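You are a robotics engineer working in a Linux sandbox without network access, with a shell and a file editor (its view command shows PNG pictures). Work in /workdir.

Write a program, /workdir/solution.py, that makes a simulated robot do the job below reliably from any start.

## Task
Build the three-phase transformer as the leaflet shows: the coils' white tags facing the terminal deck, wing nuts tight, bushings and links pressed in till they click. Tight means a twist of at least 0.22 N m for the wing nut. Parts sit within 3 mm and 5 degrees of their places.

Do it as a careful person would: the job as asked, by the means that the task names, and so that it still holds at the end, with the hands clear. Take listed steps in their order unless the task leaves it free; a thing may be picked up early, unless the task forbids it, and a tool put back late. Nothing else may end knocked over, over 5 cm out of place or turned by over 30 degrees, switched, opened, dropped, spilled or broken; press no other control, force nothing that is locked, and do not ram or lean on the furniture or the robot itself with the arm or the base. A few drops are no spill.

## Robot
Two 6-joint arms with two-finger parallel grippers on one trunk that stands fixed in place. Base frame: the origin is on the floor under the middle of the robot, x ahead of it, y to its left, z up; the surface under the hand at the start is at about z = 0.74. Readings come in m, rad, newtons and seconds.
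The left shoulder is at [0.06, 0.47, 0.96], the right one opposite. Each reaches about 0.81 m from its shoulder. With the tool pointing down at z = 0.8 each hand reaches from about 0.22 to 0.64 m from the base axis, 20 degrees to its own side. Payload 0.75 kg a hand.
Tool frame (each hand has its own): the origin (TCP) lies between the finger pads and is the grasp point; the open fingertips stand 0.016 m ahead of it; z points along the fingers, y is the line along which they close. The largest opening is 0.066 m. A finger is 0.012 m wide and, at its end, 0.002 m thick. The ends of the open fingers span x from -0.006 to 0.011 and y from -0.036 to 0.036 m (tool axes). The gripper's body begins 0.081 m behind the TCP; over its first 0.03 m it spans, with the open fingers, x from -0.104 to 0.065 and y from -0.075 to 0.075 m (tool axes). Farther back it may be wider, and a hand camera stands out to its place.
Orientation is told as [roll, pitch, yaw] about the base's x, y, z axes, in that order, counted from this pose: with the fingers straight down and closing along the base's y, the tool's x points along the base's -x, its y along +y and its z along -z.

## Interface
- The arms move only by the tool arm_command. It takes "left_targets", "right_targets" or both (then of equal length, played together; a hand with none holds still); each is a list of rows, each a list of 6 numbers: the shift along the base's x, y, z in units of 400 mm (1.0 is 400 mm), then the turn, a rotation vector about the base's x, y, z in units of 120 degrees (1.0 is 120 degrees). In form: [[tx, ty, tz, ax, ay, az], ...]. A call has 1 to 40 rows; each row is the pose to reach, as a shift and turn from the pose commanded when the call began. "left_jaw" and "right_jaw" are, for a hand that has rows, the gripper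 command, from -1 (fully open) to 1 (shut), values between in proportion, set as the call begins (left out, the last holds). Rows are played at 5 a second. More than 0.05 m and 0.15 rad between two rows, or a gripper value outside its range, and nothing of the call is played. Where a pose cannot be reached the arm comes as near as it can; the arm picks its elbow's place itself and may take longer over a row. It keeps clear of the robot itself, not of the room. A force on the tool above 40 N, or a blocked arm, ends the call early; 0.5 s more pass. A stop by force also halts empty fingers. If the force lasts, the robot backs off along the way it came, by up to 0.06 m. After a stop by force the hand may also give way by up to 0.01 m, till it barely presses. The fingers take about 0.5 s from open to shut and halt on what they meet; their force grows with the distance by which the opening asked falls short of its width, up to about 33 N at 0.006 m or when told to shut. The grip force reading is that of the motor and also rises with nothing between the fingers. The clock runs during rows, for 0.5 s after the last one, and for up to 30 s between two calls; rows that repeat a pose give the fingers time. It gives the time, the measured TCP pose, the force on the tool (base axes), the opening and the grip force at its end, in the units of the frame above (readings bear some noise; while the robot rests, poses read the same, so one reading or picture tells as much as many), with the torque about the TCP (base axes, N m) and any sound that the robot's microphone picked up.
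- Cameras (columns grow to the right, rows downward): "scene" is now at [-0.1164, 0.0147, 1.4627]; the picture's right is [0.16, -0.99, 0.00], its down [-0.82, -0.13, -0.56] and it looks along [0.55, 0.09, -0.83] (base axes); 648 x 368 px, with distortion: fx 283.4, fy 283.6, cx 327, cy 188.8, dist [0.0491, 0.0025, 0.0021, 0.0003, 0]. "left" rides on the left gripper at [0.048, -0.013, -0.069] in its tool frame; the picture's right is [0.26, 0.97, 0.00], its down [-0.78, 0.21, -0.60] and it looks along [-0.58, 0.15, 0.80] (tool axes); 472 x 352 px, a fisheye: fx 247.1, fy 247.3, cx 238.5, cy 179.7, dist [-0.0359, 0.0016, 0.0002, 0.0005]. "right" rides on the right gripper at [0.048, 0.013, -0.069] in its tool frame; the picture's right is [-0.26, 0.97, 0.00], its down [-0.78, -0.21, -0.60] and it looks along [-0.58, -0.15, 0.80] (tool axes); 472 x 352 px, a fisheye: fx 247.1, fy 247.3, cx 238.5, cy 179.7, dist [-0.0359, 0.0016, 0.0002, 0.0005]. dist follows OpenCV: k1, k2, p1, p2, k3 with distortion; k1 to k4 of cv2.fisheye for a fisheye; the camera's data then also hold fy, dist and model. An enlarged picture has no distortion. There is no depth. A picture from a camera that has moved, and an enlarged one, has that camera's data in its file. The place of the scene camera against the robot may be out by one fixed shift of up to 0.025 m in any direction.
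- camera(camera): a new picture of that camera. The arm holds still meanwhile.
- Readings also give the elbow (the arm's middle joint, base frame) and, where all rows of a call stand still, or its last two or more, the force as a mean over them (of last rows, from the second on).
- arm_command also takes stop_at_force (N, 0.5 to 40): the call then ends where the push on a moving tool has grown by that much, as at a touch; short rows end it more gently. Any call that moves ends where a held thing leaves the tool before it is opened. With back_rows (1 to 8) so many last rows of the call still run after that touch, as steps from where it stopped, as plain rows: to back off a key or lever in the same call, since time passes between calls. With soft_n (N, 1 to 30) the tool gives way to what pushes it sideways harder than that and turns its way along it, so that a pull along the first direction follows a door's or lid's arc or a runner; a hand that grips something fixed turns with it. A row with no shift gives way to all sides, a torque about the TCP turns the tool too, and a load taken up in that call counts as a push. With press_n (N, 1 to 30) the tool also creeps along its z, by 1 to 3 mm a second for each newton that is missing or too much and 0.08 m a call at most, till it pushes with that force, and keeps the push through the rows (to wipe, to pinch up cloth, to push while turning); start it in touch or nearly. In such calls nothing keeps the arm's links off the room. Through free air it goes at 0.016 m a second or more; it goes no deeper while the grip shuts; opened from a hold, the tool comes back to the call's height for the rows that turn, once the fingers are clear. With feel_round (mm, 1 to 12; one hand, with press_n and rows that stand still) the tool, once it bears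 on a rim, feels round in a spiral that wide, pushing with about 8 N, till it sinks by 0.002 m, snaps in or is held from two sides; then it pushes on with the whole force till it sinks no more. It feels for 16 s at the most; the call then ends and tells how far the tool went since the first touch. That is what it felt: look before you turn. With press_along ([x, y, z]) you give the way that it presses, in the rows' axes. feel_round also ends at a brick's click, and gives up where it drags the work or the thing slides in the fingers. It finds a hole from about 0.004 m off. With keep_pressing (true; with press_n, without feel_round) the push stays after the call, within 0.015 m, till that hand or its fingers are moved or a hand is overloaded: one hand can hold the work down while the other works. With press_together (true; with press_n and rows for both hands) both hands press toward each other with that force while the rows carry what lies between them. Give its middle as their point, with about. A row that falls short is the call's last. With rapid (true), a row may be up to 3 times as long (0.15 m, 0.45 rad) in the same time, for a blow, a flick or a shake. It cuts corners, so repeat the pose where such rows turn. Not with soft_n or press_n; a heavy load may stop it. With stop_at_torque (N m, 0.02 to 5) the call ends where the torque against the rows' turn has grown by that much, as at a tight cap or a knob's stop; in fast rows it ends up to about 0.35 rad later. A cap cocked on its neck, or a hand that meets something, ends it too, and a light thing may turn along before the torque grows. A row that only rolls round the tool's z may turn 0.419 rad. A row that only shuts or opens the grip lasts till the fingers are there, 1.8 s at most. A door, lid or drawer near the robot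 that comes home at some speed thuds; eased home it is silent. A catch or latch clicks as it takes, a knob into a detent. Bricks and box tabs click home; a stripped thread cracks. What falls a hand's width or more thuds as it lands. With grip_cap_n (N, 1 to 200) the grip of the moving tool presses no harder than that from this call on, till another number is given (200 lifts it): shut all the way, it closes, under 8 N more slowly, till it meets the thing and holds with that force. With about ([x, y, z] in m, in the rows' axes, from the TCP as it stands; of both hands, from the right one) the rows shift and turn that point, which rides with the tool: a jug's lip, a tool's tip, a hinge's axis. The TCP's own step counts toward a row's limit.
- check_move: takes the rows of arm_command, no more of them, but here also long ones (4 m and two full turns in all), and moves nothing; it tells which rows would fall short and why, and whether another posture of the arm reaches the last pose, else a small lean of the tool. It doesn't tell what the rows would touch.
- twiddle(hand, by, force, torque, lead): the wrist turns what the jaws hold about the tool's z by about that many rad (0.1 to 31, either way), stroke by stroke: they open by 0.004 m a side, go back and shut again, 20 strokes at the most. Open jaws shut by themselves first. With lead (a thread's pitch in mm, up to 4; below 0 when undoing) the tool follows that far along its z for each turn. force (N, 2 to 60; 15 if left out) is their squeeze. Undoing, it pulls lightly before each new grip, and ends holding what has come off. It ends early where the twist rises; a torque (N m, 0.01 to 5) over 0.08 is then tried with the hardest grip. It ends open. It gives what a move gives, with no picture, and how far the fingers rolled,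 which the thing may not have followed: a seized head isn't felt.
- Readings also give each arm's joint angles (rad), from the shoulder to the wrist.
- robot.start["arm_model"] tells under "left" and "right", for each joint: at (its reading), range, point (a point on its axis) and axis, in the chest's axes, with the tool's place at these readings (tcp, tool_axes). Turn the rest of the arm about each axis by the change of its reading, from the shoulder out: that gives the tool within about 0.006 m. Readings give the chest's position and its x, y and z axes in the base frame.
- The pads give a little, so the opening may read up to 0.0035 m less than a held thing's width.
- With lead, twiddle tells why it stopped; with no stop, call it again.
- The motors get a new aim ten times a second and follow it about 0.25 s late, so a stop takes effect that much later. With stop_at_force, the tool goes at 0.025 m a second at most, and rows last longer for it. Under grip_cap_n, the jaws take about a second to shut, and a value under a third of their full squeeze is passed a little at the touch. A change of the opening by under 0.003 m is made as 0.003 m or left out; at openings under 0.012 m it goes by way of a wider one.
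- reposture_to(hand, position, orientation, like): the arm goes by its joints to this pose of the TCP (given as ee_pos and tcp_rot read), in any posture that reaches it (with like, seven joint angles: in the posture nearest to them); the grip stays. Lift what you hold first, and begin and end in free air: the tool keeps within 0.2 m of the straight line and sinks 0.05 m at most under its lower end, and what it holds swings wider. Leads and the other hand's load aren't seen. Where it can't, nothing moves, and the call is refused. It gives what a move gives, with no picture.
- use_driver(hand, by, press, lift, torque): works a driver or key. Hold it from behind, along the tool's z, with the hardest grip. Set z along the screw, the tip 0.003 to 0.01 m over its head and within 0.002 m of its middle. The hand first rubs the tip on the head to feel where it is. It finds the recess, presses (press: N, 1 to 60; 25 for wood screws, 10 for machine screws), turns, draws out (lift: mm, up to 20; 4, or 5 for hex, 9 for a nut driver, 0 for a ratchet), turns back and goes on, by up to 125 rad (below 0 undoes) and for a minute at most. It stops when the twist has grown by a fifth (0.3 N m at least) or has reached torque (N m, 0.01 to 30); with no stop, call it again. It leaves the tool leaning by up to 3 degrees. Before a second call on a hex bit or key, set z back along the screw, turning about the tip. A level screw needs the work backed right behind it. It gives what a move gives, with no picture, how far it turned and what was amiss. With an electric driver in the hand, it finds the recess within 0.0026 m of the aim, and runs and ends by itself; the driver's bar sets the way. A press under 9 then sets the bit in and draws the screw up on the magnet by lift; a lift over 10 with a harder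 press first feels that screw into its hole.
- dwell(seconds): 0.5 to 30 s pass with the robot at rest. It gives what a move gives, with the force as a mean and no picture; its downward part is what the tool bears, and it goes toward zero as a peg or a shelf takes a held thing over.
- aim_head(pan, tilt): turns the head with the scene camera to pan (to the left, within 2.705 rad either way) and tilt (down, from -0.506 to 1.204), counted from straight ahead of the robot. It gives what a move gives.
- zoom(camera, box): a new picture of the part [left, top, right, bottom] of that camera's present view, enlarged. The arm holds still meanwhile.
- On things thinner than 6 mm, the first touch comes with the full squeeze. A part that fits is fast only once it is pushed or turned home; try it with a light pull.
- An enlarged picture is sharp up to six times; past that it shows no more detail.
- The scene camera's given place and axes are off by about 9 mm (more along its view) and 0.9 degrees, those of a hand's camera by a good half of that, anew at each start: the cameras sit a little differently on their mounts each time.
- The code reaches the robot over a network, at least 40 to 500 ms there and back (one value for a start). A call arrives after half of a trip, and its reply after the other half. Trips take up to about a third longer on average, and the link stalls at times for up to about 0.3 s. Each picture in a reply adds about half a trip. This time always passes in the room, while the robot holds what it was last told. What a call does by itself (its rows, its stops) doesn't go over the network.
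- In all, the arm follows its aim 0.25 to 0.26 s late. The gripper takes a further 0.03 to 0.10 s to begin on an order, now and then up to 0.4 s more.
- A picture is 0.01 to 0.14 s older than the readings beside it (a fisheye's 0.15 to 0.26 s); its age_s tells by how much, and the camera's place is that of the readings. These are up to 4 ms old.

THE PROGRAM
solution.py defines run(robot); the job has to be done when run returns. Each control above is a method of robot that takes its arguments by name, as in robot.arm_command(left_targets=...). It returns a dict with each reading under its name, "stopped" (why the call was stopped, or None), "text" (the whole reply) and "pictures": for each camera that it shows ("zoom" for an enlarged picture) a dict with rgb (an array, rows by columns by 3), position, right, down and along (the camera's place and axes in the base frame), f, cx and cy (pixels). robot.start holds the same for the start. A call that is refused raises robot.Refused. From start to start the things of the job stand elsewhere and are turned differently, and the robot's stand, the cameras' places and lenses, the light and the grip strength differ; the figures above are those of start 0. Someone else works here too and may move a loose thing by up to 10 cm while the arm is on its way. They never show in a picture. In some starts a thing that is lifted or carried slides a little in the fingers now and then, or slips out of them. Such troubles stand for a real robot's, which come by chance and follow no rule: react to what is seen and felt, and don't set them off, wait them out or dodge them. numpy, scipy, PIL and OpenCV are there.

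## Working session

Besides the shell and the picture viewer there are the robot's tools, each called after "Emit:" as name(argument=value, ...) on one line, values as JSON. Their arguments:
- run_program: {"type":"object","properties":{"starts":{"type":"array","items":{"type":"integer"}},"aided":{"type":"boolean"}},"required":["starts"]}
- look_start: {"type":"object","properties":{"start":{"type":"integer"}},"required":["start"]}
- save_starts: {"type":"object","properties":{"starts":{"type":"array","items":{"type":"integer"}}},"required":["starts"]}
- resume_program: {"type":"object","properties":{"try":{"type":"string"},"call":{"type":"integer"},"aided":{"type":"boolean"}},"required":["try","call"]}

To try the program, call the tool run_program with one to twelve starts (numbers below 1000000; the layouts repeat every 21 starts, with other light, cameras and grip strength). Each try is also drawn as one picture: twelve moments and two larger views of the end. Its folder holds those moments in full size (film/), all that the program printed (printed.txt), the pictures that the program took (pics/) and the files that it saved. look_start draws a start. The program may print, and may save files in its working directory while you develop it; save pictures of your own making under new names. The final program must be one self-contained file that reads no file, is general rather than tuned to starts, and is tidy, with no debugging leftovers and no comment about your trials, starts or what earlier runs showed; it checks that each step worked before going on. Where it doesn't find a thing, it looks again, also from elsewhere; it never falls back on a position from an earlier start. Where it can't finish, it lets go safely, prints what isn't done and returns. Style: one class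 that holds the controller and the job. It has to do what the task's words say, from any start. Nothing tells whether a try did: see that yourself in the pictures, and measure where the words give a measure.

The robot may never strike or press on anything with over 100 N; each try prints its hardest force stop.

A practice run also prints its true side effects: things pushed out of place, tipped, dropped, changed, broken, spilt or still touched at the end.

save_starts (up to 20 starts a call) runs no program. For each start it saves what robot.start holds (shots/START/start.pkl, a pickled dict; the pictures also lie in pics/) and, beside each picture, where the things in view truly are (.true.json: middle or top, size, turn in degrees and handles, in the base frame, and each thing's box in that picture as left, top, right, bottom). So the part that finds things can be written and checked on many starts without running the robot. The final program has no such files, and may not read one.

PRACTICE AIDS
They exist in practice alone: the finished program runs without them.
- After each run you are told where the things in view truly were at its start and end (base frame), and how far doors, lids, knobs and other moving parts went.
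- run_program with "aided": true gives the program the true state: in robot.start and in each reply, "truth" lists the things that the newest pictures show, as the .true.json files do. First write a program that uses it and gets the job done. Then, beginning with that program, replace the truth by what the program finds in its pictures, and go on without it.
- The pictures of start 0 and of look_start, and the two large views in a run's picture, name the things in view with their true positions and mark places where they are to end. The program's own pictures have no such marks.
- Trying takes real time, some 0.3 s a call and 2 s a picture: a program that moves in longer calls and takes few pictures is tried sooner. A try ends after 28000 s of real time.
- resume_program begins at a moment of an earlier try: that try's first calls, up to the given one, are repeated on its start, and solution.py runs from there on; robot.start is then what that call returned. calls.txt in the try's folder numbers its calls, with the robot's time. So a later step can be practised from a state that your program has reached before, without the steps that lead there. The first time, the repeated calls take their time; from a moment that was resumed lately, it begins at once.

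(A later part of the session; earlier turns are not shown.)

```bash
cd /workdir && cat src/handling.py src/mounting.py
```

```text
    # ------------------------------------------------------------ picking up

    def sight_part(self, arm, part, radius):
        """Fit a loose part to a picture from the hand."""
        body, others, where = SHAPES[part.kind], self.blockers(part), part.where
        view = self.hand_view(arm, (apply(where, body.corners)[:, None] + (radius + 0.004) * CUBE).reshape(-1, 3))
        starts = [slide(view, body, where, radius, others)[0], where]
        level = [refine([view], body, start, where, belief((8, 8, 0.3), (0.1, 0.1, 15)), others, (24, 16, 12, 8, 6))
                 for start in starts + list(pose(spin(2, np.arange(6) * np.pi / 3) @ X * 0.4 * radius) @ where)]
        reaches = (6, 4, 3, 3) if part.kind == "yoke" else (12, 8, 6, 4, 3)
        return max((fit_part([view], part.kind, fit.where, where, belief((8, 8, 2), (2, 2, 15)), others, reaches)
                    for fit in sorted(level, key=lambda fit: -fit.score)[:3]), key=lambda fit: fit.score)

    def sight_load(self, arm):
        """Find how the held part sits in the fingers; False if the pictures don't show it there."""
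        kind, body = arm.held.kind, SHAPES[arm.held.kind]
        frame = apply(self.tool(arm) @ arm.grip, body.middle + (body.corners - body.middle) * 1.3)
        views = [self.hand_view(arm, frame)] + ([self.scene_view(frame)] if kind == "yoke" else [])
        tool, others = self.tool(arm), [(fingers_shape(round(arm.opening / MM)), self.tool(arm), 0.0007)]
        expected, prior = tool @ arm.grip, belief((4, 1, 4), (2, 10, 2), tool[:3, :3])
        starts = [expected] + [slide(view, body, expected, 0.008, others)[0] for view in views]
        for widely in (False, True):
            found = max((fit_part(views, kind, start, expected, prior, others, (20, 14, 10, 7, 5, 4, 3)) for start in starts),
                        key=lambda fit: fit.score)
            if found.where[:3, 2] @ expected[:3, 2] < 0:
                break
            if found.score > (0.4 if widely else 0.55):
                arm.grip = inverse(tool) @ found.where
                return True
            swung = [nudged(expected, np.r_[0, 0, 0, angle * tool[:3, 1]], apply(tool, 0.008 * Z))
                     for angle in (-0.5, -0.25, 0.25, 0.5)]
            starts = [found.where] + [slide(views[0], body, where, 0.008, others)[0] for where in swung]
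        return False

    def open_from(self, arm, tool, width, part):
        """Open the fingers wider than the width, by as much as the things round this tool pose leave room for."""
        spare = self.room(arm, solve_arm(arm.hand, tool), min(width + 0.008, WIDEST), self.things(part), 0.008)[0]
        self.set_jaws(arm, min(width + 0.008 + max(spare, 0), WIDEST))

    def hoist(self, arm, height):
        """Raise the tool by that much."""
        top = self.tool(arm)[2, 3] + height
        for _ in range(3):
            if self.tool(arm)[2, 3] < top - 0.006:
                self.glide(arm, pose((top - self.tool(arm)[2, 3]) * Z) @ self.tool(arm), 0.008)
        require(self.tool(arm)[2, 3] > top - 0.012, "the hand did not rise")

    def approach(self, move):
        """Bring the fingers to the part by sight; returns the tool's goal, or None if the plan does not fit how it lies."""
        arm, part, planned = move.arm, move.part, move.part.where
        middle = middle_of(part)
        require(self.travel(arm, solve_arm(arm.hand, move.take @ pose(-STAND_OFF * Z))), "no way to the part")
        for radius, back in ((0.015, 0.02), (0.004, 0.0)):
            found = self.sight_part(arm, part, radius)
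            if found.score < (0.4 if back else 0.15):
                self.phantoms.append((part.kind, middle))
                self.forget(part)
                raise RuntimeError("the part is not where it was seen")
            part.where = found.where if found.score > 0.4 else part.where
            change = offset(part.where, planned, middle)
            if (np.abs(change) > (0.007, 0.007, 0.007, 0.3, 0.3, 0.15)).any():
                return None
            goal = nudged(move.take, change * [1, 1, 1, 0, 0, 1], middle)
            require(self.glide(arm, goal @ pose(-back * Z), 0.008), "the hand was stopped on its way in")
        return goal

    def find_again(self, arm, part, expected):
        """Note where a part lies that the hand has just left."""
        part.where = expected
        found = self.sight_part(arm, part, 0.015)
        require(found.score > 0.4, "the part does not lie as it was left")
        part.where = found.where

    def slide_along(self, move):
        """Press the fingertips on a part's top and slide it over the table."""
        arm, force = move.arm, 6 + 1.3 * WEIGHTS.get(move.part.kind, 0.0)
        self.set_jaws(arm, move.width)
        goal = self.approach(move)
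        if goal is None:
            return
        goal = pose(-0.002 * Z) @ goal
        self.glide(arm, goal, touching=True)
        steps = np.linspace(0, move.stroke, int(np.linalg.norm(move.stroke) / 0.004) + 2)
        path = list(solve_arm(arm.hand, pose(steps) @ goal))
        self.follow(arm, path[:1] * 3 + path, press=force, touching=True)
        self.follow(arm, [self.joints(arm)], press=0.01, touching=True)
        moved = (self.tool(arm) - goal)[:3, 3] * [1, 1, 0]
        self.hoist(arm, 0.015)
        self.back_off(arm)
        self.find_again(arm, move.part, pose(moved) @ move.part.where)

    def pick(self, move):
        """Take and lift a part as planned; False if it lies otherwise than the plan thought."""
        arm, part, planned = move.arm, move.part, move.part.where
        middle = SHAPES[part.kind].middle
        self.open_from(arm, move.take, move.width + 2 * abs(move.aside), part)
        goal = self.approach(move)
        if goal is None:
            return False
        if np.linalg.norm((goal - self.tool(arm))[:3, 3]) > 0.003:
            self.glide(arm, goal, touching=True)
        grip, wanted = inverse(self.tool(arm)) @ part.where, inverse(move.take @ pose(-move.aside * Y)) @ planned
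        grip[1, 3] += (apply(wanted, middle) - apply(grip, middle))[1]
        self.set_jaws(arm, 0.0)
        slack = 0.005 if move.grip is None else 0.0
        require(max(move.width - 0.0045 - slack, 0.002) < arm.opening < move.width + 0.003 + slack, "the grip is not sound")
        arm.held, arm.grip, arm.hold = part, grip, arm.opening
        if not self.threaded(part):
            self.hoist(arm, self.lift_for(part))
        part.perch = None
        require(self.sight_load(arm) or move.release is None, "the part does not sit right in the fingers")
        return True

    # ------------------------------------------------------------ setting down

    @staticmethod
    def tool_for(arm, where, tool, copies):
        """The tool pose near the given one that brings the held part to this pose, or to one that looks the same."""
        twist = (inverse(where) @ tool @ arm.grip)[:2, :2]
        yaw, step = np.arctan2(twist[1, 0] - twist[0, 1], np.trace(twist)), 2 * np.pi / len(copies)
        yaw = yaw if len(copies) > 2 else np.round(yaw / step) * step
        return where @ pose(rotation=spin(2, yaw)) @ inverse(arm.grip)

    def let_go(self, arm):
        """Open the fingers and draw back along them."""
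        part, tool = arm.held, self.tool(arm)
        part.where, arm.held = tool @ arm.grip, None
        self.open_from(arm, tool, arm.opening + 0.002, part)
        self.back_off(arm)

    def back_off(self, arm):
        return any(self.glide(arm, self.tool(arm) @ pose(-share * STAND_OFF * Z), 0.008) for share in (1, 0.6))

    def set_down(self, move):
        """Put the held part on the table where the plan wants it."""
        arm, part = move.arm, move.part
        goal = self.tool_for(arm, move.end, move.put, KIT[part.kind].copies)
        if np.isinf(self.crowding(arm, self.things(part), pose(0.003 * Z) @ goal, move.width)):
            goal = move.put
        hover, now = solve_arm(arm.hand, pose(LIFT * Z) @ goal), self.joints(arm)
        if hover[1] < now[1] and self.overtaxed(arm, now, 0.3):
            hover = shoulder_held(arm.hand, hover, now[1])
        require(self.travel(arm, hover), "no way to the free place")
        self.sight_load(arm)
        lowest = apply(goal @ arm.grip, SHAPES[part.kind].corners)[:, 2].min() - TABLE
        goal = pose(-min(lowest, self.room(arm, solve_arm(arm.hand, goal), arm.opening, [], 0.001)[1] + 0.001) * Z) @ goal
        self.glide(arm, pose(0.006 * Z) @ goal)
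        self.glide(arm, pose(-0.001 * Z) @ goal, 0.003, touching=True)
        strayed = (self.tool(arm) - goal)[:3, 3] * [1, 1, 0]
        self.let_go(arm)
        self.find_again(arm, part, pose(strayed) @ move.end)

    def put_away(self, arm):
        """Get rid of what the hand holds by putting it on a free place, upright or the way it hangs."""
        part = arm.held
        part.where = self.tool(arm) @ arm.grip
        move = SimpleNamespace(part=part, arm=arm, take=self.tool(arm), width=arm.opening, aside=0.0)
        ups = [spin(2, yaw) @ up for up in KIT[part.kind].ups for yaw in np.arange(24) * np.pi / 12
               if yaw == 0 or part.kind in TURNED or np.isclose(yaw, np.pi)]
        ups.sort(key=lambda up: -up @ part.where[2, :3])
        lies = [resting(part.kind, up, Z, 0.0) for up in ups[:3]]
        require(any(self.choose_spot(move, lie) for lie in lies + [part.where]), "no room to put the part down")
        self.set_down(move)

    def lower(self, arm):
        """Bring what the hand holds straight down on whatever lies under it, and let it go there."""
        tool, things, load = self.tool(arm), self.things(), apply(arm.grip, skin_of(arm.held.kind))
        for depth in np.arange(0, 0.4, 0.003):
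            below = solve_arm(arm.hand, pose(-depth * Z) @ tool)
            if min(self.room(arm, below, arm.opening, things, 0.001, load)) < -0.002:
                break
        self.glide(arm, pose(-depth * Z) @ tool, 0.006, touching=True)
        self.let_go(arm)
    # ------------------------------------------------------------ putting parts on the base

    def sight_seat(self, arm, place):
        """The base's pose as the hand's camera sees it round this seat."""
        middle = apply(self.base @ place.where, (0, 0, place.mouth / 2 - 0.015))
        view = self.hand_view(arm, middle + 0.38 * np.linalg.norm(middle - (self.tool(arm) @ arm.lens)[:3, 3]) * CUBE)
        found = refine([view], BASE, self.base, self.base, belief(1.5, 0.5), self.blockers(BASE), (12, 9, 6, 4, 3, 3))
        return found.where if found.score > 0.4 and found.support > 25 else self.base

    def height(self, arm, goal):
        return self.tool(arm)[2, 3] - goal[2, 3]

    def press(self, arm, goal, forces, floor=-1.0):
        """Bear down over the goal with these forces in turn; True once the part snaps or sinks below the floor."""
        aim, heard = goal.copy(), len(self.sounds)
        for force in forces:
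            aim[:2, 3] += np.clip(0.5 * (goal - self.tool(arm))[:2, 3], -0.0006, 0.0006)
            aim[2, 3] = self.tool(arm)[2, 3]
            stopped = self.follow(arm, [solve_arm(arm.hand, aim)], press=force, touching=True, rest=2)
            home = self.height(arm, goal) < floor or any("snap" in s or "click" in s for s in self.sounds[heard:])
            if home or stopped:
                break
        for share in (0.5, 0.01):
            self.follow(arm, [self.joints(arm)], press=share * force, touching=True, rest=0)
        return home

    def thread(self, move, place, depth):
        """Get the held part that deep into the mouth of its seat; returns the tool's pose with the part fully home."""
        arm, way = move.arm, move.release.where
        put = pose(-move.release.gap * Z) @ move.put
        goal = self.tool_for(arm, self.base @ way, put, place.copies)
        if self.height(arm, goal) < place.mouth and np.linalg.norm((goal - self.tool(arm))[:2, 3]) < 0.012:
            return goal
        heavy = self.overtaxed(arm, solve_arm(arm.hand, pose(place.rise * Z) @ goal), 0.3)
        inward = unit((SHOULDER[arm.hand] - goal[:3, 3]) * [1, 1, 0]) * heavy
        hover = pose((place.rise + HOVER) * Z + 0.007 * inward) @ goal
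        require(self.travel(arm, solve_arm(arm.hand, hover)), "no way to the seat")
        if heavy or place.rise > place.mouth:
            require(self.sight_load(arm), "the part does not sit right in the fingers")
            goal = self.tool_for(arm, self.base @ way, put, place.copies)
        for attempt in range(9):
            self.glide(arm, pose((place.mouth + 0.007) * Z + 0.002 * inward) @ goal, 0.006)
            require(self.sight_load(arm), "the part does not sit right in the fingers")
            goal = self.tool_for(arm, self.sight_seat(arm, place) @ way, put, place.copies)
            aside = pose(spin(2, 2.4 * attempt) @ X * 0.0007 * np.sqrt(max(attempt - 1, 0)))
            for _ in range(3):
                require(self.glide(arm, pose((place.mouth + 0.003) * Z) @ aside @ goal, 0.005), "the seat is out of reach")
                if np.linalg.norm((aside @ goal - self.tool(arm))[:2, 3]) < 0.0009:
                    break
            self.glide(arm, pose((place.mouth - depth - 0.002) * Z) @ aside @ goal, 0.003, touching=True)
            floor = place.mouth - depth
            if self.height(arm, goal) < floor or self.press(arm, aside @ goal, (3, 6), floor):
                return goal
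        raise RuntimeError("the part does not go in")

    def slip_on(self, move, place):
        """Lower a ring, a coil or the yoke onto the limbs as far as the hand can go, and let it go."""
        arm, gap = move.arm, move.release.gap
        goal = self.thread(move, place, min(0.005, place.mouth - gap - 0.002))
        self.glide(arm, pose((gap + 0.001) * Z) @ goal, 0.005, touching=True)
        floor = min(gap + 0.005, place.mouth - 0.003)
        require(self.height(arm, goal) < floor or self.press(arm, goal, (3, 6), floor)
                or self.height(arm, goal) < place.mouth - 0.01, "the part does not slide down")
        self.let_go(arm)

    def press_in(self, move, place):
        """Press a bushing or a link home till it clicks, and let it go."""
        heard = len(self.sounds)
        goal = self.thread(move, place, 0.003)
        if not any("snap" in sound for sound in self.sounds[heard:]):
            self.press(move.arm, goal, np.arange(4, 30, 3))
        self.let_go(move.arm)
        place.fast = "snap" in "".join(self.sounds[heard:]).split("pop")[-1]

    # ------------------------------------------------------------ wing nuts

    def swing(self, arm, tool, pivot, angle):
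        """Tool poses that turn this one about the upright through the pivot by the angle, or as far as the arm can."""
        tools, things = [tool], self.things()
        while (len(tools) - 1) * 0.07 < abs(angle):
            ahead = nudged(tools[-1], np.r_[0, 0, 0, 0, 0, np.sign(angle) * 0.07], pivot)
            step = np.abs(solve_arm(arm.hand, ahead) - solve_arm(arm.hand, tools[-1])).max()
            if (awkwardness(arm.hand, np.array([ahead, pose(0.025 * Z) @ ahead])).max() > 1.2 or step > 0.4
                    or self.room(arm, solve_arm(arm.hand, ahead), 0.046, things, 0.002)[0] < 0):
                break
            tools.append(ahead)
        return tools

    def start_nut(self, move, place):
        """Set a wing nut on its stud and give it a first turn."""
        arm, pivot = move.arm, (self.base @ place.where)[:3, 3]
        move.put = self.swing(arm, pose(0.005 * Z) @ move.put, pivot, 0.7)[-1]
        goal = self.thread(move, place, 0.002)
        start = pose((self.height(arm, goal) - 0.002) * Z) @ goal
        self.follow(arm, list(solve_arm(arm.hand, np.array(self.swing(arm, start, pivot, -1.6)))), touching=True)
        self.let_go(arm)

    def best_stroke(self, nut, pivot):
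        """The arm, headings and postures of the longest clockwise stroke of the fingers round a nut."""
        things, offers = self.things(nut), []
        for arm, tilt, rise, flip in product(self.arms, np.radians(np.arange(30, 60, 5)), (0, 0.4), (0, np.pi)):
            radial = np.arctan2(*(pivot - SHOULDER[arm.hand])[1::-1])
            turns = np.radians(np.arange(78, -79, -6))
            tools = (pose(pivot + 0.015 * Z, aimed(radial + turns, np.minimum(tilt + rise * np.abs(turns), 1.25))
                          @ spin(2, flip)) @ pose((-0.0025, 0, -0.004)))
            q = solve_arm(arm.hand, tools)
            costs = awkwardness(arm.hand, tools, 0.06)
            good = np.isfinite(costs) & (q[:, 2] - ELBOW_SET > 0.38)
            for i in np.nonzero(good)[0]:
                good[i] = self.room(arm, q[i], 0.048, things, 0.002)[0] > 0
            joined = good[1:] & good[:-1] & (np.abs(np.diff(q, axis=0)).max(1) < 0.6)
            run = max(np.split(np.arange(len(turns)), np.nonzero(~joined)[0] + 1), key=len)
            if len(run) > 3:
                offers.append((min(len(run), 22) - 3 * costs[run].mean() - 8 * rise - 2 * tilt - flip, arm,
                               radial + turns[run], q[run]))
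        require(offers, "the nut is out of reach")
        return max(offers, key=lambda offer: offer[0])[1:]

    def sight_nut(self, arm, nut):
        """Find the turn and the height of a nut on its stud; True if the hand's camera shows it."""
        view, others = self.hand_view(arm, middle_of(nut) + 0.022 * CUBE), self.blockers(nut)
        starts = [nut.where @ pose(rotation=spin(2, yaw)) for yaw in np.arange(8) * np.pi / 8]
        found = max((fit_part([view], "nut", start, start, belief((1, 1, 2), (1, 1, 20)), others, (24, 16, 10, 6, 4, 3))
                     for start in starts), key=lambda fit: fit.score)
        if found.score > 0.4:
            nut.where = found.where
        return found.score > 0.4

    def twist(self, arm):
        """The twist with which the hand turns what it grips clockwise."""
        return arm.torque[2]

    def stroke(self, arm, postures):
        """Grip the nut and turn it through these postures, or till it is tight; returns the greatest twist."""
        self.set_jaws(arm, 0.0)
        most, fine = self.twist(arm), [q for a, b in zip(postures, postures[1:]) for q in ((a + b) / 2, b)]
        if most < 0.2:
            self.follow(arm, list(postures), touching=True, stop_at_torque=0.25)
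            most = self.twist(arm)
        reached = np.argmin(np.linalg.norm(np.array(fine) - self.joints(arm), axis=1))
        for q in fine[reached + 1:]:
            if most >= TIGHT or self.follow(arm, [q], touching=True, rest=2):
                break
            most = max(most, self.twist(arm))
        self.set_jaws(arm, 0.048)
        return most

    def run_down(self, nut, place):
        """Turn a nut that sits on its stud down, stroke by stroke, till it is tight."""
        home = self.base @ place.where
        arm, headings, postures = self.best_stroke(nut, home[:3, 3])
        for other in self.arms:
            require(other is arm or self.park(other), "the other arm is in the way")
        at = len(postures) // 2
        self.set_jaws(arm, 0.048)
        tool = chain(arm.hand, postures[at])[0]
        require(self.travel(arm, solve_arm(arm.hand, pose(0.025 * Z) @ tool)) and self.glide(arm, tool, 0.008), "no way to the nut")
        turned, lost = 0.0, 0
        while turned < 22 * np.pi and not place.fast:
            lost = 0 if self.sight_nut(arm, nut) else lost + 1
            require(lost < 3, "the nut is not on its stud")
            wings = wrap(2 * (np.arctan2(nut.where[1, 0], nut.where[0, 0]) - headings)) / 2
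            first = np.argmin((wings[:-3] > -1.25) & (wings[:-3] < -0.35))
            at = np.argmin(np.linalg.norm(postures - self.joints(arm), axis=1))
            self.follow(arm, list(postures[np.linspace(at, first, abs(at - first) + 1).round().astype(int)]))
            twist = self.stroke(arm, postures[first:])
            turned += max(headings[first] - headings[-1], 1.0)
            place.fast = twist > TIGHT - 0.05 and self.sight_nut(arm, nut) and (nut.where - home)[2, 3] < 0.0015
        self.glide(arm, pose(0.025 * Z) @ self.tool(arm), 0.008)
        require(place.fast, "the nut does not come tight")
```

```bash
cd /workdir && cat src/planning.py src/job.py
```

```text
    # ------------------------------------------------------------ planning

    def open_seats(self, kinds=KIT):
        return [place for place in self.seats if place.kind in kinds and not any(p.seat is place for p in self.parts)]

    def station(self, part, where, rise=LIFT, copies=None, release=None):
        """What every grip of each arm costs with the part at this pose and raised by so much; reach alone, as yet."""
        tools = where @ (KIT[part.kind].copies if copies is None else copies)[:, None] @ grips_of(part.kind).tools
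        costs = np.array([awkwardness(hand, tools) + awkwardness(hand, pose(rise * Z) @ tools) for hand in SIDE]) / 2
        burdens = np.array([burden(arm, part.kind, tools) for arm in self.arms])
        costs += 0.3 * burdens if release or rise < HOVER else np.where(burdens < 1, burdens, np.inf)
        costs = np.where(tools[..., 2, 2] < -0.2, costs + (release.cost if release else 0), np.inf)
        return SimpleNamespace(where=where, rise=rise, release=release, tools=tools, costs=costs, least=costs.min(1),
                               checked=set())

    def seat_stations(self, part, place):
        return [self.station(part, pose(way.gap * Z) @ self.base @ way.where, place.rise + HOVER - way.gap, place.copies,
                             way) for way in place.releases]

    def threaded(self, part):
        """Whether the part is on its limb, stud or pin already, and turned about right."""
        if part.perch is None:
            return False
        error = inverse(self.base @ part.perch.where) @ part.where
        return error[2, 3] < part.perch.mouth - 0.002 and (part.kind not in COILS or error[0, 0] > 0.85)

    def lift_for(self, part):
        """How far the part has to rise before it can be moved on."""
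        if part.perch is None:
            return LIFT
        return max((self.base @ part.perch.where - part.where)[2, 3] + part.perch.rise, 0) + HOVER

    def crowding(self, arm, things, tool, width, rise=LIFT):
        """The cost of how near the hand comes to things as it closes in, lets go or lifts there."""
        least = 0.007
        stops = [(tool @ pose(-back * Z), min(width + 0.008, WIDEST)) for back in (0, 0.02, STAND_OFF)]
        stops += [(pose(height * Z) @ tool, width) for height in np.linspace(0, rise, int(rise / 0.025) + 2)[1:]]
        for stop, opening in stops:
            least, above = self.room(arm, solve_arm(arm.hand, stop), opening, things, least)
            if least < 0 or above < -0.0005 or np.isinf(awkwardness(arm.hand, stop, 0.05)):
                return np.inf
        return 2.5 * (1 - least / 0.007) ** 2

    def cheapest(self, part, ways):
        """The first move of the cheapest of these chains of stations, or None."""
        grips, things = grips_of(part.kind), self.things(part)
        extra = grips.costs + self.doubts[part.kind]
        while True:
            legs = [[a.least + b.least + extra for a, b in zip(way, way[1:])] for way in ways]
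            totals = [sum(leg.min() + RELAY_COST for leg in way) for way in legs]
            ways = [way for way, total in zip(ways, totals) if total < np.inf]
            if not ways:
                return None
            legs = [leg for leg, total in zip(legs, totals) if total < np.inf]
            best = int(np.argmin([total for total in totals if total < np.inf]))
            chosen, settled = [], True
            for i, leg in enumerate(legs[best]):
                side, grip = np.unravel_index(np.argmin(leg), leg.shape)
                for place in ways[best][i:i + 2]:
                    copy = np.argmin(place.costs[side, :, grip])
                    arm, tool, width = self.arms[side], place.tools[copy, grip], grips.widths[grip]
                    chosen.append((arm, tool, grip))
                    if (side, copy, grip) not in place.checked:
                        place.checked.add((side, copy, grip))
                        place.costs[side, copy, grip] += self.crowding(arm, things, tool, width, place.rise)
                        place.least[side, grip], settled = place.costs[side, :, grip].min(), False
            if settled:
                (arm, take, grip), end = chosen[0], ways[best][1]
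                return SimpleNamespace(cost=min(totals), part=part, arm=arm, take=take, put=chosen[1][1], grip=grip,
                                       width=grips.widths[grip], aside=0.0, end=end.where, release=end.release, stroke=None)

    def table_room(self, part, ends, things):
        """How far the part would lie from these things and from the table's edge, at each of many poses."""
        free = self.top.copy()
        for body, where in things:
            cv2.fillConvexPoly(free, cv2.convexHull(cells_of(apply(where, body.corners))[:, ::-1]), 0)
        cells = cells_of(skin_of(part.kind, 0.012) @ np.swapaxes(ends[..., :3, :3], -1, -2) + ends[..., None, :3, 3])
        return cv2.distanceTransform(free, cv2.DIST_L2, 3)[cells[..., 0], cells[..., 1]].min(-1) * CELL

    def landings(self, part, lie, yaws, effort=lambda ends: 0.0):
        """Some poses, unlike each other, in which the part has room to lie this way on the table, and their costs."""
        grid = np.array(list(product(np.arange(0.28, 0.57, 0.02), np.arange(-0.56, 0.57, 0.02), yaws)))
        centred = pose(-apply(lie, SHAPES[part.kind].middle) * [1, 1, 0]) @ grounded(part.kind, lie)
        ends = pose(grid * [1, 1, 0], spin(2, grid[:, 2])) @ centred
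        room = self.table_room(part, ends, self.things(part) + self.reserved)
        costs = 25 * np.maximum(0.07 - room, 0) + np.abs(grid[:, :2] - (0.4, 0)).sum(1) + effort(ends)
        costs[(room < 0.012) | (np.linalg.norm(grid[:, :2] - middle_of(part)[:2], axis=1) < 0.04)] = np.inf
        found = []
        while len(found) < min(6 * len(yaws), 72) and costs.min() < np.inf:
            best = np.argmin(costs)
            found.append((costs[best], ends[best]))
            apart = grid - grid[best]
            costs[(np.linalg.norm(apart[:, :2], axis=1) < 0.1) & (np.abs(wrap(apart[:, 2])) < 0.4)] = np.inf
        return found

    def plan(self, part, place):
        """How to bring the part to its seat or, by way of the table, nearer to it; None if there is no way."""
        start = self.station(part, part.where, 0.001 if self.threaded(part) else self.lift_for(part))
        goals = self.seat_stations(part, place)
        direct = self.cheapest(part, [(start, goal) for goal in goals])
        if self.threaded(part) or direct and direct.cost < 2 * RELAY_COST:
            return direct
        relays, upended = [], part.kind in COILS and part.where[2, 2] < -0.5
        for up in [-X] if upended else KIT[part.kind].ups:
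            if upended or up @ part.where[2, :3] > 0.9 or up[2] > 0.9:
                yaws = np.arange(0, 2 * np.pi / (len(KIT[part.kind].copies) if up[2] > 0.9 else 1) - 0.01, np.pi / 6)
                relays += [self.station(part, end) for _, end in self.landings(part, resting(part.kind, up, Z, 0.0), yaws)]
        if upended:
            return self.cheapest(part, list(product([start], relays)))
        return self.cheapest(part, [(start, goal) for goal in goals] + list(product([start], relays, goals)))

    def rough_offers(self, arm, part, by_wall):
        """Many tool poses of any slant that pinch the part, or a hollow part's wall: cost, pose and width of each."""
        top, count, tools = apply(part.where, SHAPES[part.kind].corners)[:, 2].max(), 40000, np.zeros((0, 4, 4))
        for _ in range(25):
            yaw, roll, tilt = self.random.uniform((-np.pi, -0.6, -1.3), (np.pi, 0.6, 1.3), (count, 3)).T
            axes = spin(2, yaw) @ spin(0, roll) @ spin(1, tilt) @ DOWN
            pads = middle_of(part) + self.random.uniform(-0.012, 0.012, (count, 3))
            pads += axes[:, :, 1] * self.random.choice((-1, 1), (count, 1)) * by_wall * WALLS.get(part.kind, 0)
            pads[:, 2] = self.random.uniform(max(top - 0.02, TABLE + 0.003), top, count)
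            drawn = pose(pads - axes @ (0.0025, 0, 0.01), axes)
            tools = np.concatenate([tools, drawn[np.isfinite(awkwardness(arm.hand, drawn))]])
            if len(tools) > 6000:
                break
        offers = []
        for batch in np.split(tools, np.arange(500, len(tools), 500)):
            batch, widths, costs = rough_pinches(batch, part, 0.014 if by_wall else 1)
            costs += (awkwardness(arm.hand, batch) + awkwardness(arm.hand, pose(LIFT * Z) @ batch)) / 2 + by_wall
            loads = burden(arm, part.kind, batch)
            costs += np.where(loads < (1 if part.kind == "yoke" else 2.5), 0.5 * loads, np.inf)
            offers += [offer for offer in zip(costs, batch, widths) if offer[0] < np.inf]
        return sorted(offers, key=lambda offer: offer[0])

    def rough_grip(self, part, things):
        """The best grip that can take the part from among these things, or None; closing may drag the part aside."""
        best, itself = SimpleNamespace(cost=np.inf), [(SHAPES[part.kind], part.where)]
        for by_wall, arm in product((False, True)[:1 + (part.kind in WALLS)], self.arms):
            offers = self.rough_offers(arm, part, by_wall) if best.cost > 3 * by_wall else []
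            for (cost, tool, width), aside in product(offers, ASIDES):
                cost, tool, span = cost + 60 * abs(aside), tool @ pose(aside * Y), width + 2 * abs(aside)
                if cost >= best.cost or span > 0.0595:
                    continue
                touch = -min(self.room(arm, solve_arm(arm.hand, tool), min(span + 0.008, WIDEST), itself, 0.001))
                if touch < (0.0035 if by_wall else 0.0005):
                    cost += 500 * max(touch, 0) + self.crowding(arm, things, tool, span)
                    if cost < best.cost:
                        best = SimpleNamespace(cost=cost, part=part, arm=arm, take=tool, grip=None, width=width,
                                               aside=aside, release=None, stroke=None)
        return best if best.cost < np.inf else None

    def choose_spot(self, move, lie):
        """Complete a move that ends on the table, with the part lying this way; None if there is no room.

        Where the shoulder cannot raise the part, the move is left to the other joints.
        """
        part, arm, things = move.part, move.arm, self.things(move.part)
        hold = inverse(part.where) @ move.take @ pose(-move.aside * Y)
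        shoulder = solve_arm(arm.hand, move.take)[1] if burden(arm, part.kind, move.take) >= 1 else -np.inf

        def effort(ends):
            puts = ends @ hold
            costs = (awkwardness(arm.hand, puts) + awkwardness(arm.hand, pose(LIFT * Z) @ puts)) / 2
            return np.where(solve_arm(arm.hand, puts)[:, 1] > shoulder, costs + burden(arm, part.kind, puts), np.inf)

        goals = np.min([goal.least for goal in self.seat_stations(part, self.open_seats([part.kind])[0])], 0)
        offers, least = [], np.inf
        for cost, end in self.landings(part, lie, np.arange(24) * np.pi / 12, effort):
            onward = self.station(part, end).least
            offers.append((cost + min((onward + goals).min(), 2 * RELAY_COST + onward.min(), 4 * RELAY_COST), end))
        for cost, end in sorted(offers, key=lambda offer: offer[0]):
            if cost < least:
                cost += self.crowding(arm, things, pose(0.001 * Z) @ end @ hold, move.width)
                if cost < least:
                    least, move.end, move.put = cost, end, end @ hold
        return move if least < np.inf else None

    def touch_offers(self, arm, part):
        """Many tool poses that set both fingertips on the part's flat top: cost, pose and opening of each."""
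        body, middle, count = SHAPES[part.kind], middle_of(part), 60000
        corners = apply(part.where, body.corners)
        spots = self.random.uniform(corners.min(0), corners.max(0), (count, 3))
        spots[:, 2] = corners[:, 2].max()
        yaw, tilt, openings = self.random.uniform((-np.pi, -1.2, 0.004), (np.pi, 1.2, 0.045), (count, 3)).T
        axes = aimed(yaw, tilt)
        edges = np.where(tilt[:, None] > 0, (0.0075, 0, 0.016), (-0.0025, 0, 0.016))
        tools = pose(spots + 0.002 * Z - np.einsum("nij,nj->ni", axes, edges), axes)
        costs = awkwardness(arm.hand, tools) + 40 * np.linalg.norm((spots - middle)[:, :2], axis=1) - 15 * openings
        good = np.nonzero(np.isfinite(costs))[0]
        for side, probe in product((-0.5, 0.5), (X, -X, Y, -Y)):
            tips = spots[good] + side * openings[good, None] * axes[good, :, 1] + 0.003 * probe - 0.0015 * Z
            good = good[hidden(middle + 5 * Z, tips, body, part.where, 0.0)]
        return [(costs[i], arm, tools[i], openings[i]) for i in good]

    def remoteness(self, part, things):
        """For shifts of the part on a centimetre grid: how much sliding is then left before it lies handy."""
        shifts = np.stack(np.meshgrid(SLIDE_GRID, SLIDE_GRID, [0.0], indexing="ij"), -1)[:, :, 0]
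        fixed, room = (self.table_room(part, pose(shifts) @ part.where, these) for these in (things, self.things(part)))
        reach = np.min([np.linalg.norm((middle_of(part) + shifts - SHOULDER[hand])[..., :2], axis=-1) for hand in SIDE], 0)
        toll = np.where(fixed > 0, np.where(room > 0.004, 0.01, 0.025), 1.0)
        left = 6 * np.maximum(reach - (0.47 if part.kind == "yoke" else 0.55), 0) + 4 * np.maximum(0.03 - room, 0) + toll
        for _ in SLIDE_GRID:
            left = np.minimum(left, cv2.erode(left, cv2.getStructuringElement(cv2.MORPH_CROSS, (3, 3))) + toll)
        return left

    def plan_slide(self, part, things):
        """The best way to slide the part between these things toward a handier place, or None."""
        strokes = spin(2, np.arange(24) * np.pi / 12)[:, None, :, 0] * np.arange(16)[:, None] * 0.01
        room = self.table_room(part, pose(strokes) @ part.where, things)
        cells = ((strokes[..., :2] - SLIDE_GRID[0]) / 0.01).round().astype(int)
        left = self.remoteness(part, self.standing(part))[cells[..., 0], cells[..., 1]]
        offers = sorted((offer for arm in self.arms for offer in self.touch_offers(arm, part)), key=lambda offer: offer[0])
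        moves, itself = [], [(SHAPES[part.kind], part.where)]
        for cost, arm, tool, opening in offers[:600]:
            cost += self.crowding(arm, things, tool, opening)
            if np.isinf(cost) or self.room(arm, solve_arm(arm.hand, tool), opening, itself, 0.001)[0] < 0:
                continue
            fine = (room >= min(room[0, 0], 0.006)) & np.isfinite(awkwardness(arm.hand, pose(strokes) @ tool))
            while True:
                gains = (left[0, 0] - left) * np.logical_and.accumulate(fine, 1)
                way, last = np.unravel_index(np.argmax(gains), gains.shape)
                clear = [self.room(arm, q, opening, things, 0.002)[0] > 0
                         for q in solve_arm(arm.hand, pose(strokes[way, 1:last + 1]) @ tool)]
                if all(clear):
                    break
                fine[way, 1 + clear.index(False)] = False
            moves.append(SimpleNamespace(cost=cost + 4.5 - 12 * gains.max(), gain=gains.max(), part=part, arm=arm, take=tool,
                                         grip=None, width=opening, release=None, stroke=strokes[way, last]))
            if len(moves) == 12:
                break
        return min((move for move in moves if move.gain > 0.015), key=lambda move: move.cost, default=None)

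    def standing(self, part):
        """The things that are not to be moved out of this part's way."""
        movable = [p.where for p in self.loose() if p.kind != "rest" and p.perch is None]
        return [thing for thing in self.things(part) if not any(thing[1] is where for where in movable)]

    def free_up(self, part, things):
        """The best move that lifts or slides the part from among these things to a roomier place, or None."""
        lift = self.rough_grip(part, things)
        lift = lift and self.choose_spot(lift, part.where)
        if part.perch or lift and lift.cost < 3 and part.kind != "yoke":
            return lift
        slid = self.plan_slide(part, things)
        return slid if slid and (not lift or slid.cost < lift.cost or part.kind == "yoke") else lift

    def plan_shift(self, part, depth=2):
        """A move that takes the part to a roomy place, or else one that clears a part out of its way; or None."""
        move = self.free_up(part, self.things(part))
        wanted = None if move or depth == 0 else self.free_up(part, self.standing(part))
        if not wanted:
            return move
        shifts = [pose()] if wanted.stroke is None else pose(np.linspace(0, wanted.stroke, 12))
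        others = [p for p in self.loose() if p is not part and p.kind != "rest" and p.perch is None]
        for shift, other in product(shifts, others):
            thing = [(SHAPES[other.kind], other.where)]
            if (np.isinf(self.crowding(wanted.arm, thing, shift @ wanted.take, wanted.width))
                    or wanted.stroke is not None and self.table_room(part, shift @ part.where, thing) < 0.008):
                self.reserved = [(SHAPES[part.kind], ahead @ part.where) for ahead in shifts]
                move, self.reserved = self.plan_shift(other, depth - 1), []
                return move
        return None

    def next_move(self, place):
        """The best move toward filling this seat, or None."""
        for part in self.loose():
            lowered = grounded(part.kind, part.where)
            part.where = lowered if (part.where - lowered)[2, 3] < 0.004 else part.where
        parts = [part for part in self.loose() if part.perch is place] or self.loose(place.kind)
        moves = [move for move in (self.plan(part, place) for part in parts) if move]
        moves = moves or [move for move in (self.plan_shift(part) for part in parts if not self.threaded(part)) if move]
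        return min(moves, key=lambda move: move.cost, default=None)

    def hemmed_in(self, part):
        """Whether the parts that go onto the base before this one would make it hard to take."""
        order = [place.kind for place in self.seats]
        coming = [(SHAPES[place.kind], self.base @ place.where) for place in self.seats[:order.index(part.kind)]]
        fixed = self.fixtures + [(BASE, self.base)]
        if np.linalg.norm(middle_of(part) - self.base[:3, 3]) > 0.2:
            return False
        now, later = (self.rough_grip(part, things) for things in (fixed, fixed + coming))
        if not now or now.cost > 3:
            now, later = (self.plan_slide(part, things) for things in (fixed, fixed + coming))
        return now is not None and (later is None or later.cost > now.cost + 1.5)
    # ------------------------------------------------------------ the job

    def inspect(self, place, part=None):
        """Look at a seat from the head and note the part that is on it; True if that part is well in its place."""
        kind, body, home = place.kind, SHAPES[place.kind], self.base @ place.where
        for arm in self.arms:
            self.park(arm)
        view = self.scene_view(apply(home, body.middle) + (body.reach + 0.02) * CUBE + place.rise / 2 * Z)
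        others, prior = self.blockers(part), belief((0.8, 0.8, 4), (3, 3, 15))
        starts = [pose(height * Z, spin(2, yaw)) for height in np.arange(0, place.rise + 0.003, 0.005)
                  for yaw in (np.arange(6) * np.pi / 6 if kind == "nut" else [0])]
        fits = [fit_part([view], kind, home @ start, home @ start, prior, others, (8, 6, 4, 3, 3)) for start in starts]
        found = max(fits, key=lambda fit: fit.score - 0.05 * ((fit.where - home)[2, 3] > 0.003))
        self.forget(part)
        if found.score < 0.45:
            return False
        error = offset(found.where, home, apply(home, body.middle))
        well = (np.linalg.norm(error[:3]) < 0.0025 and np.arccos(min(found.where[2, 2], 1)) < np.radians(4)
                and (len(place.copies) > 2 or abs(error[5]) < np.radians(3.8)) and (kind not in COILS or found.tag > 0.3))
        self.parts.append(SimpleNamespace(kind=kind, where=found.where, perch=place,
                                          seat=place if well and place.fast else None))
        return well and place.fast

    def carry_out(self, move, place=None):
        """Make a planned move, with the other arm out of the way; True if it ends on the seat."""
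        for arm in self.arms:
            require(arm is move.arm or self.park(arm), "the other arm is in the way")
        if move.stroke is not None:
            self.slide_along(move)
            return False
        if not self.pick(move):
            return False
        if move.release is None:
            self.set_down(move)
            return False
        try:
            {"nut": self.start_nut, "bushing": self.press_in, "link": self.press_in}.get(place.kind, self.slip_on)(move, place)
        finally:
            part = move.part
            if move.arm.held and np.linalg.norm((self.tool(move.arm) @ move.arm.grip - move.end)[:2, 3]) < 0.02:
                part.where, part.perch = self.tool(move.arm) @ move.arm.grip, place
                self.hoist(move.arm, self.lift_for(part))
                part.perch = None
        if place.kind == "nut":
            move.part.perch = place
            self.run_down(move.part, place)
        return True

    def free_hands(self):
        """Put down what the hands hold and draw them back."""
        for arm in self.arms:
            for attempt in (self.put_away, self.put_away, self.lower):
                with suppress(*self.troubles):
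                    if arm.held:
                        attempt(arm)
            if not self.parked(arm) and self.base is not None:
                self.open_from(arm, self.tool(arm), arm.opening, None)
                self.back_off(arm)

    def recover(self, place):
        """After a step has failed: empty the hands, and look again where everything is."""
        self.free_hands()
        self.survey()
        perched = [part for part in self.loose() if part.perch is place]
        if place and (perched or self.missing(place.kind)):
            self.inspect(place, *perched)

    def fill(self, place):
        """Bring a part to this seat and make it fast there, trying again in other ways if need be."""
        for _ in range(20):
            if any(part.seat is place for part in self.parts):
                return
            move = None
            try:
                if not self.loose(place.kind):
                    self.survey()
                    self.search([place.kind])
                move = self.next_move(place)
                require(move, "no part is within reach")
                if self.carry_out(move, place):
                    require(self.inspect(place, move.part), "the part does not sit right")
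            except self.troubles as trouble:
                print(f"{place.kind}: {trouble}")
                if move and move.grip is not None:
                    self.doubts[move.part.kind][move.grip] += 1.0
                self.recover(place)
        require(any(part.seat is place for part in self.parts), f"a {place.kind} could not be fitted")

    def review(self, kinds):
        """Look again at the fitted parts of these kinds, and put right any that was disturbed."""
        for part in [part for part in self.parts if part.seat and part.kind in kinds]:
            if not self.inspect(part.seat, part):
                self.fill(part.seat)

    def clear_base(self):
        """Move the parts to roomier places that would be hard to take once the build has grown."""
        for _ in range(12):
            hemmed = [part for part in self.loose() if part.kind != "rest" and self.hemmed_in(part)]
            move = next(filter(None, map(self.plan_shift, hemmed)), None)
            if move is None:
                return
            try:
                self.carry_out(move)
            except self.troubles as trouble:
                print(f"{move.part.kind}: {trouble}")
                self.recover(None)

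    def build(self):
        try:
            require(self.calibrate(), "the base was not found")
            self.survey()
            self.search([kind for kind in KIT if kind != "rest"])
            self.clear_base()
            for place in self.seats:
                if place.kind == "yoke":
                    self.review(COILS)
                self.fill(place)
            self.review(COILS + ("bushing", "link"))
        except self.troubles as trouble:
            print(f"Stopped: {trouble}")
            self.free_hands()
        for arm in self.arms:
            self.park(arm)
        left = [place.kind for place in self.open_seats()]
        print(f"Not done: {', '.join(left)}" if left else "The transformer is built.")
```

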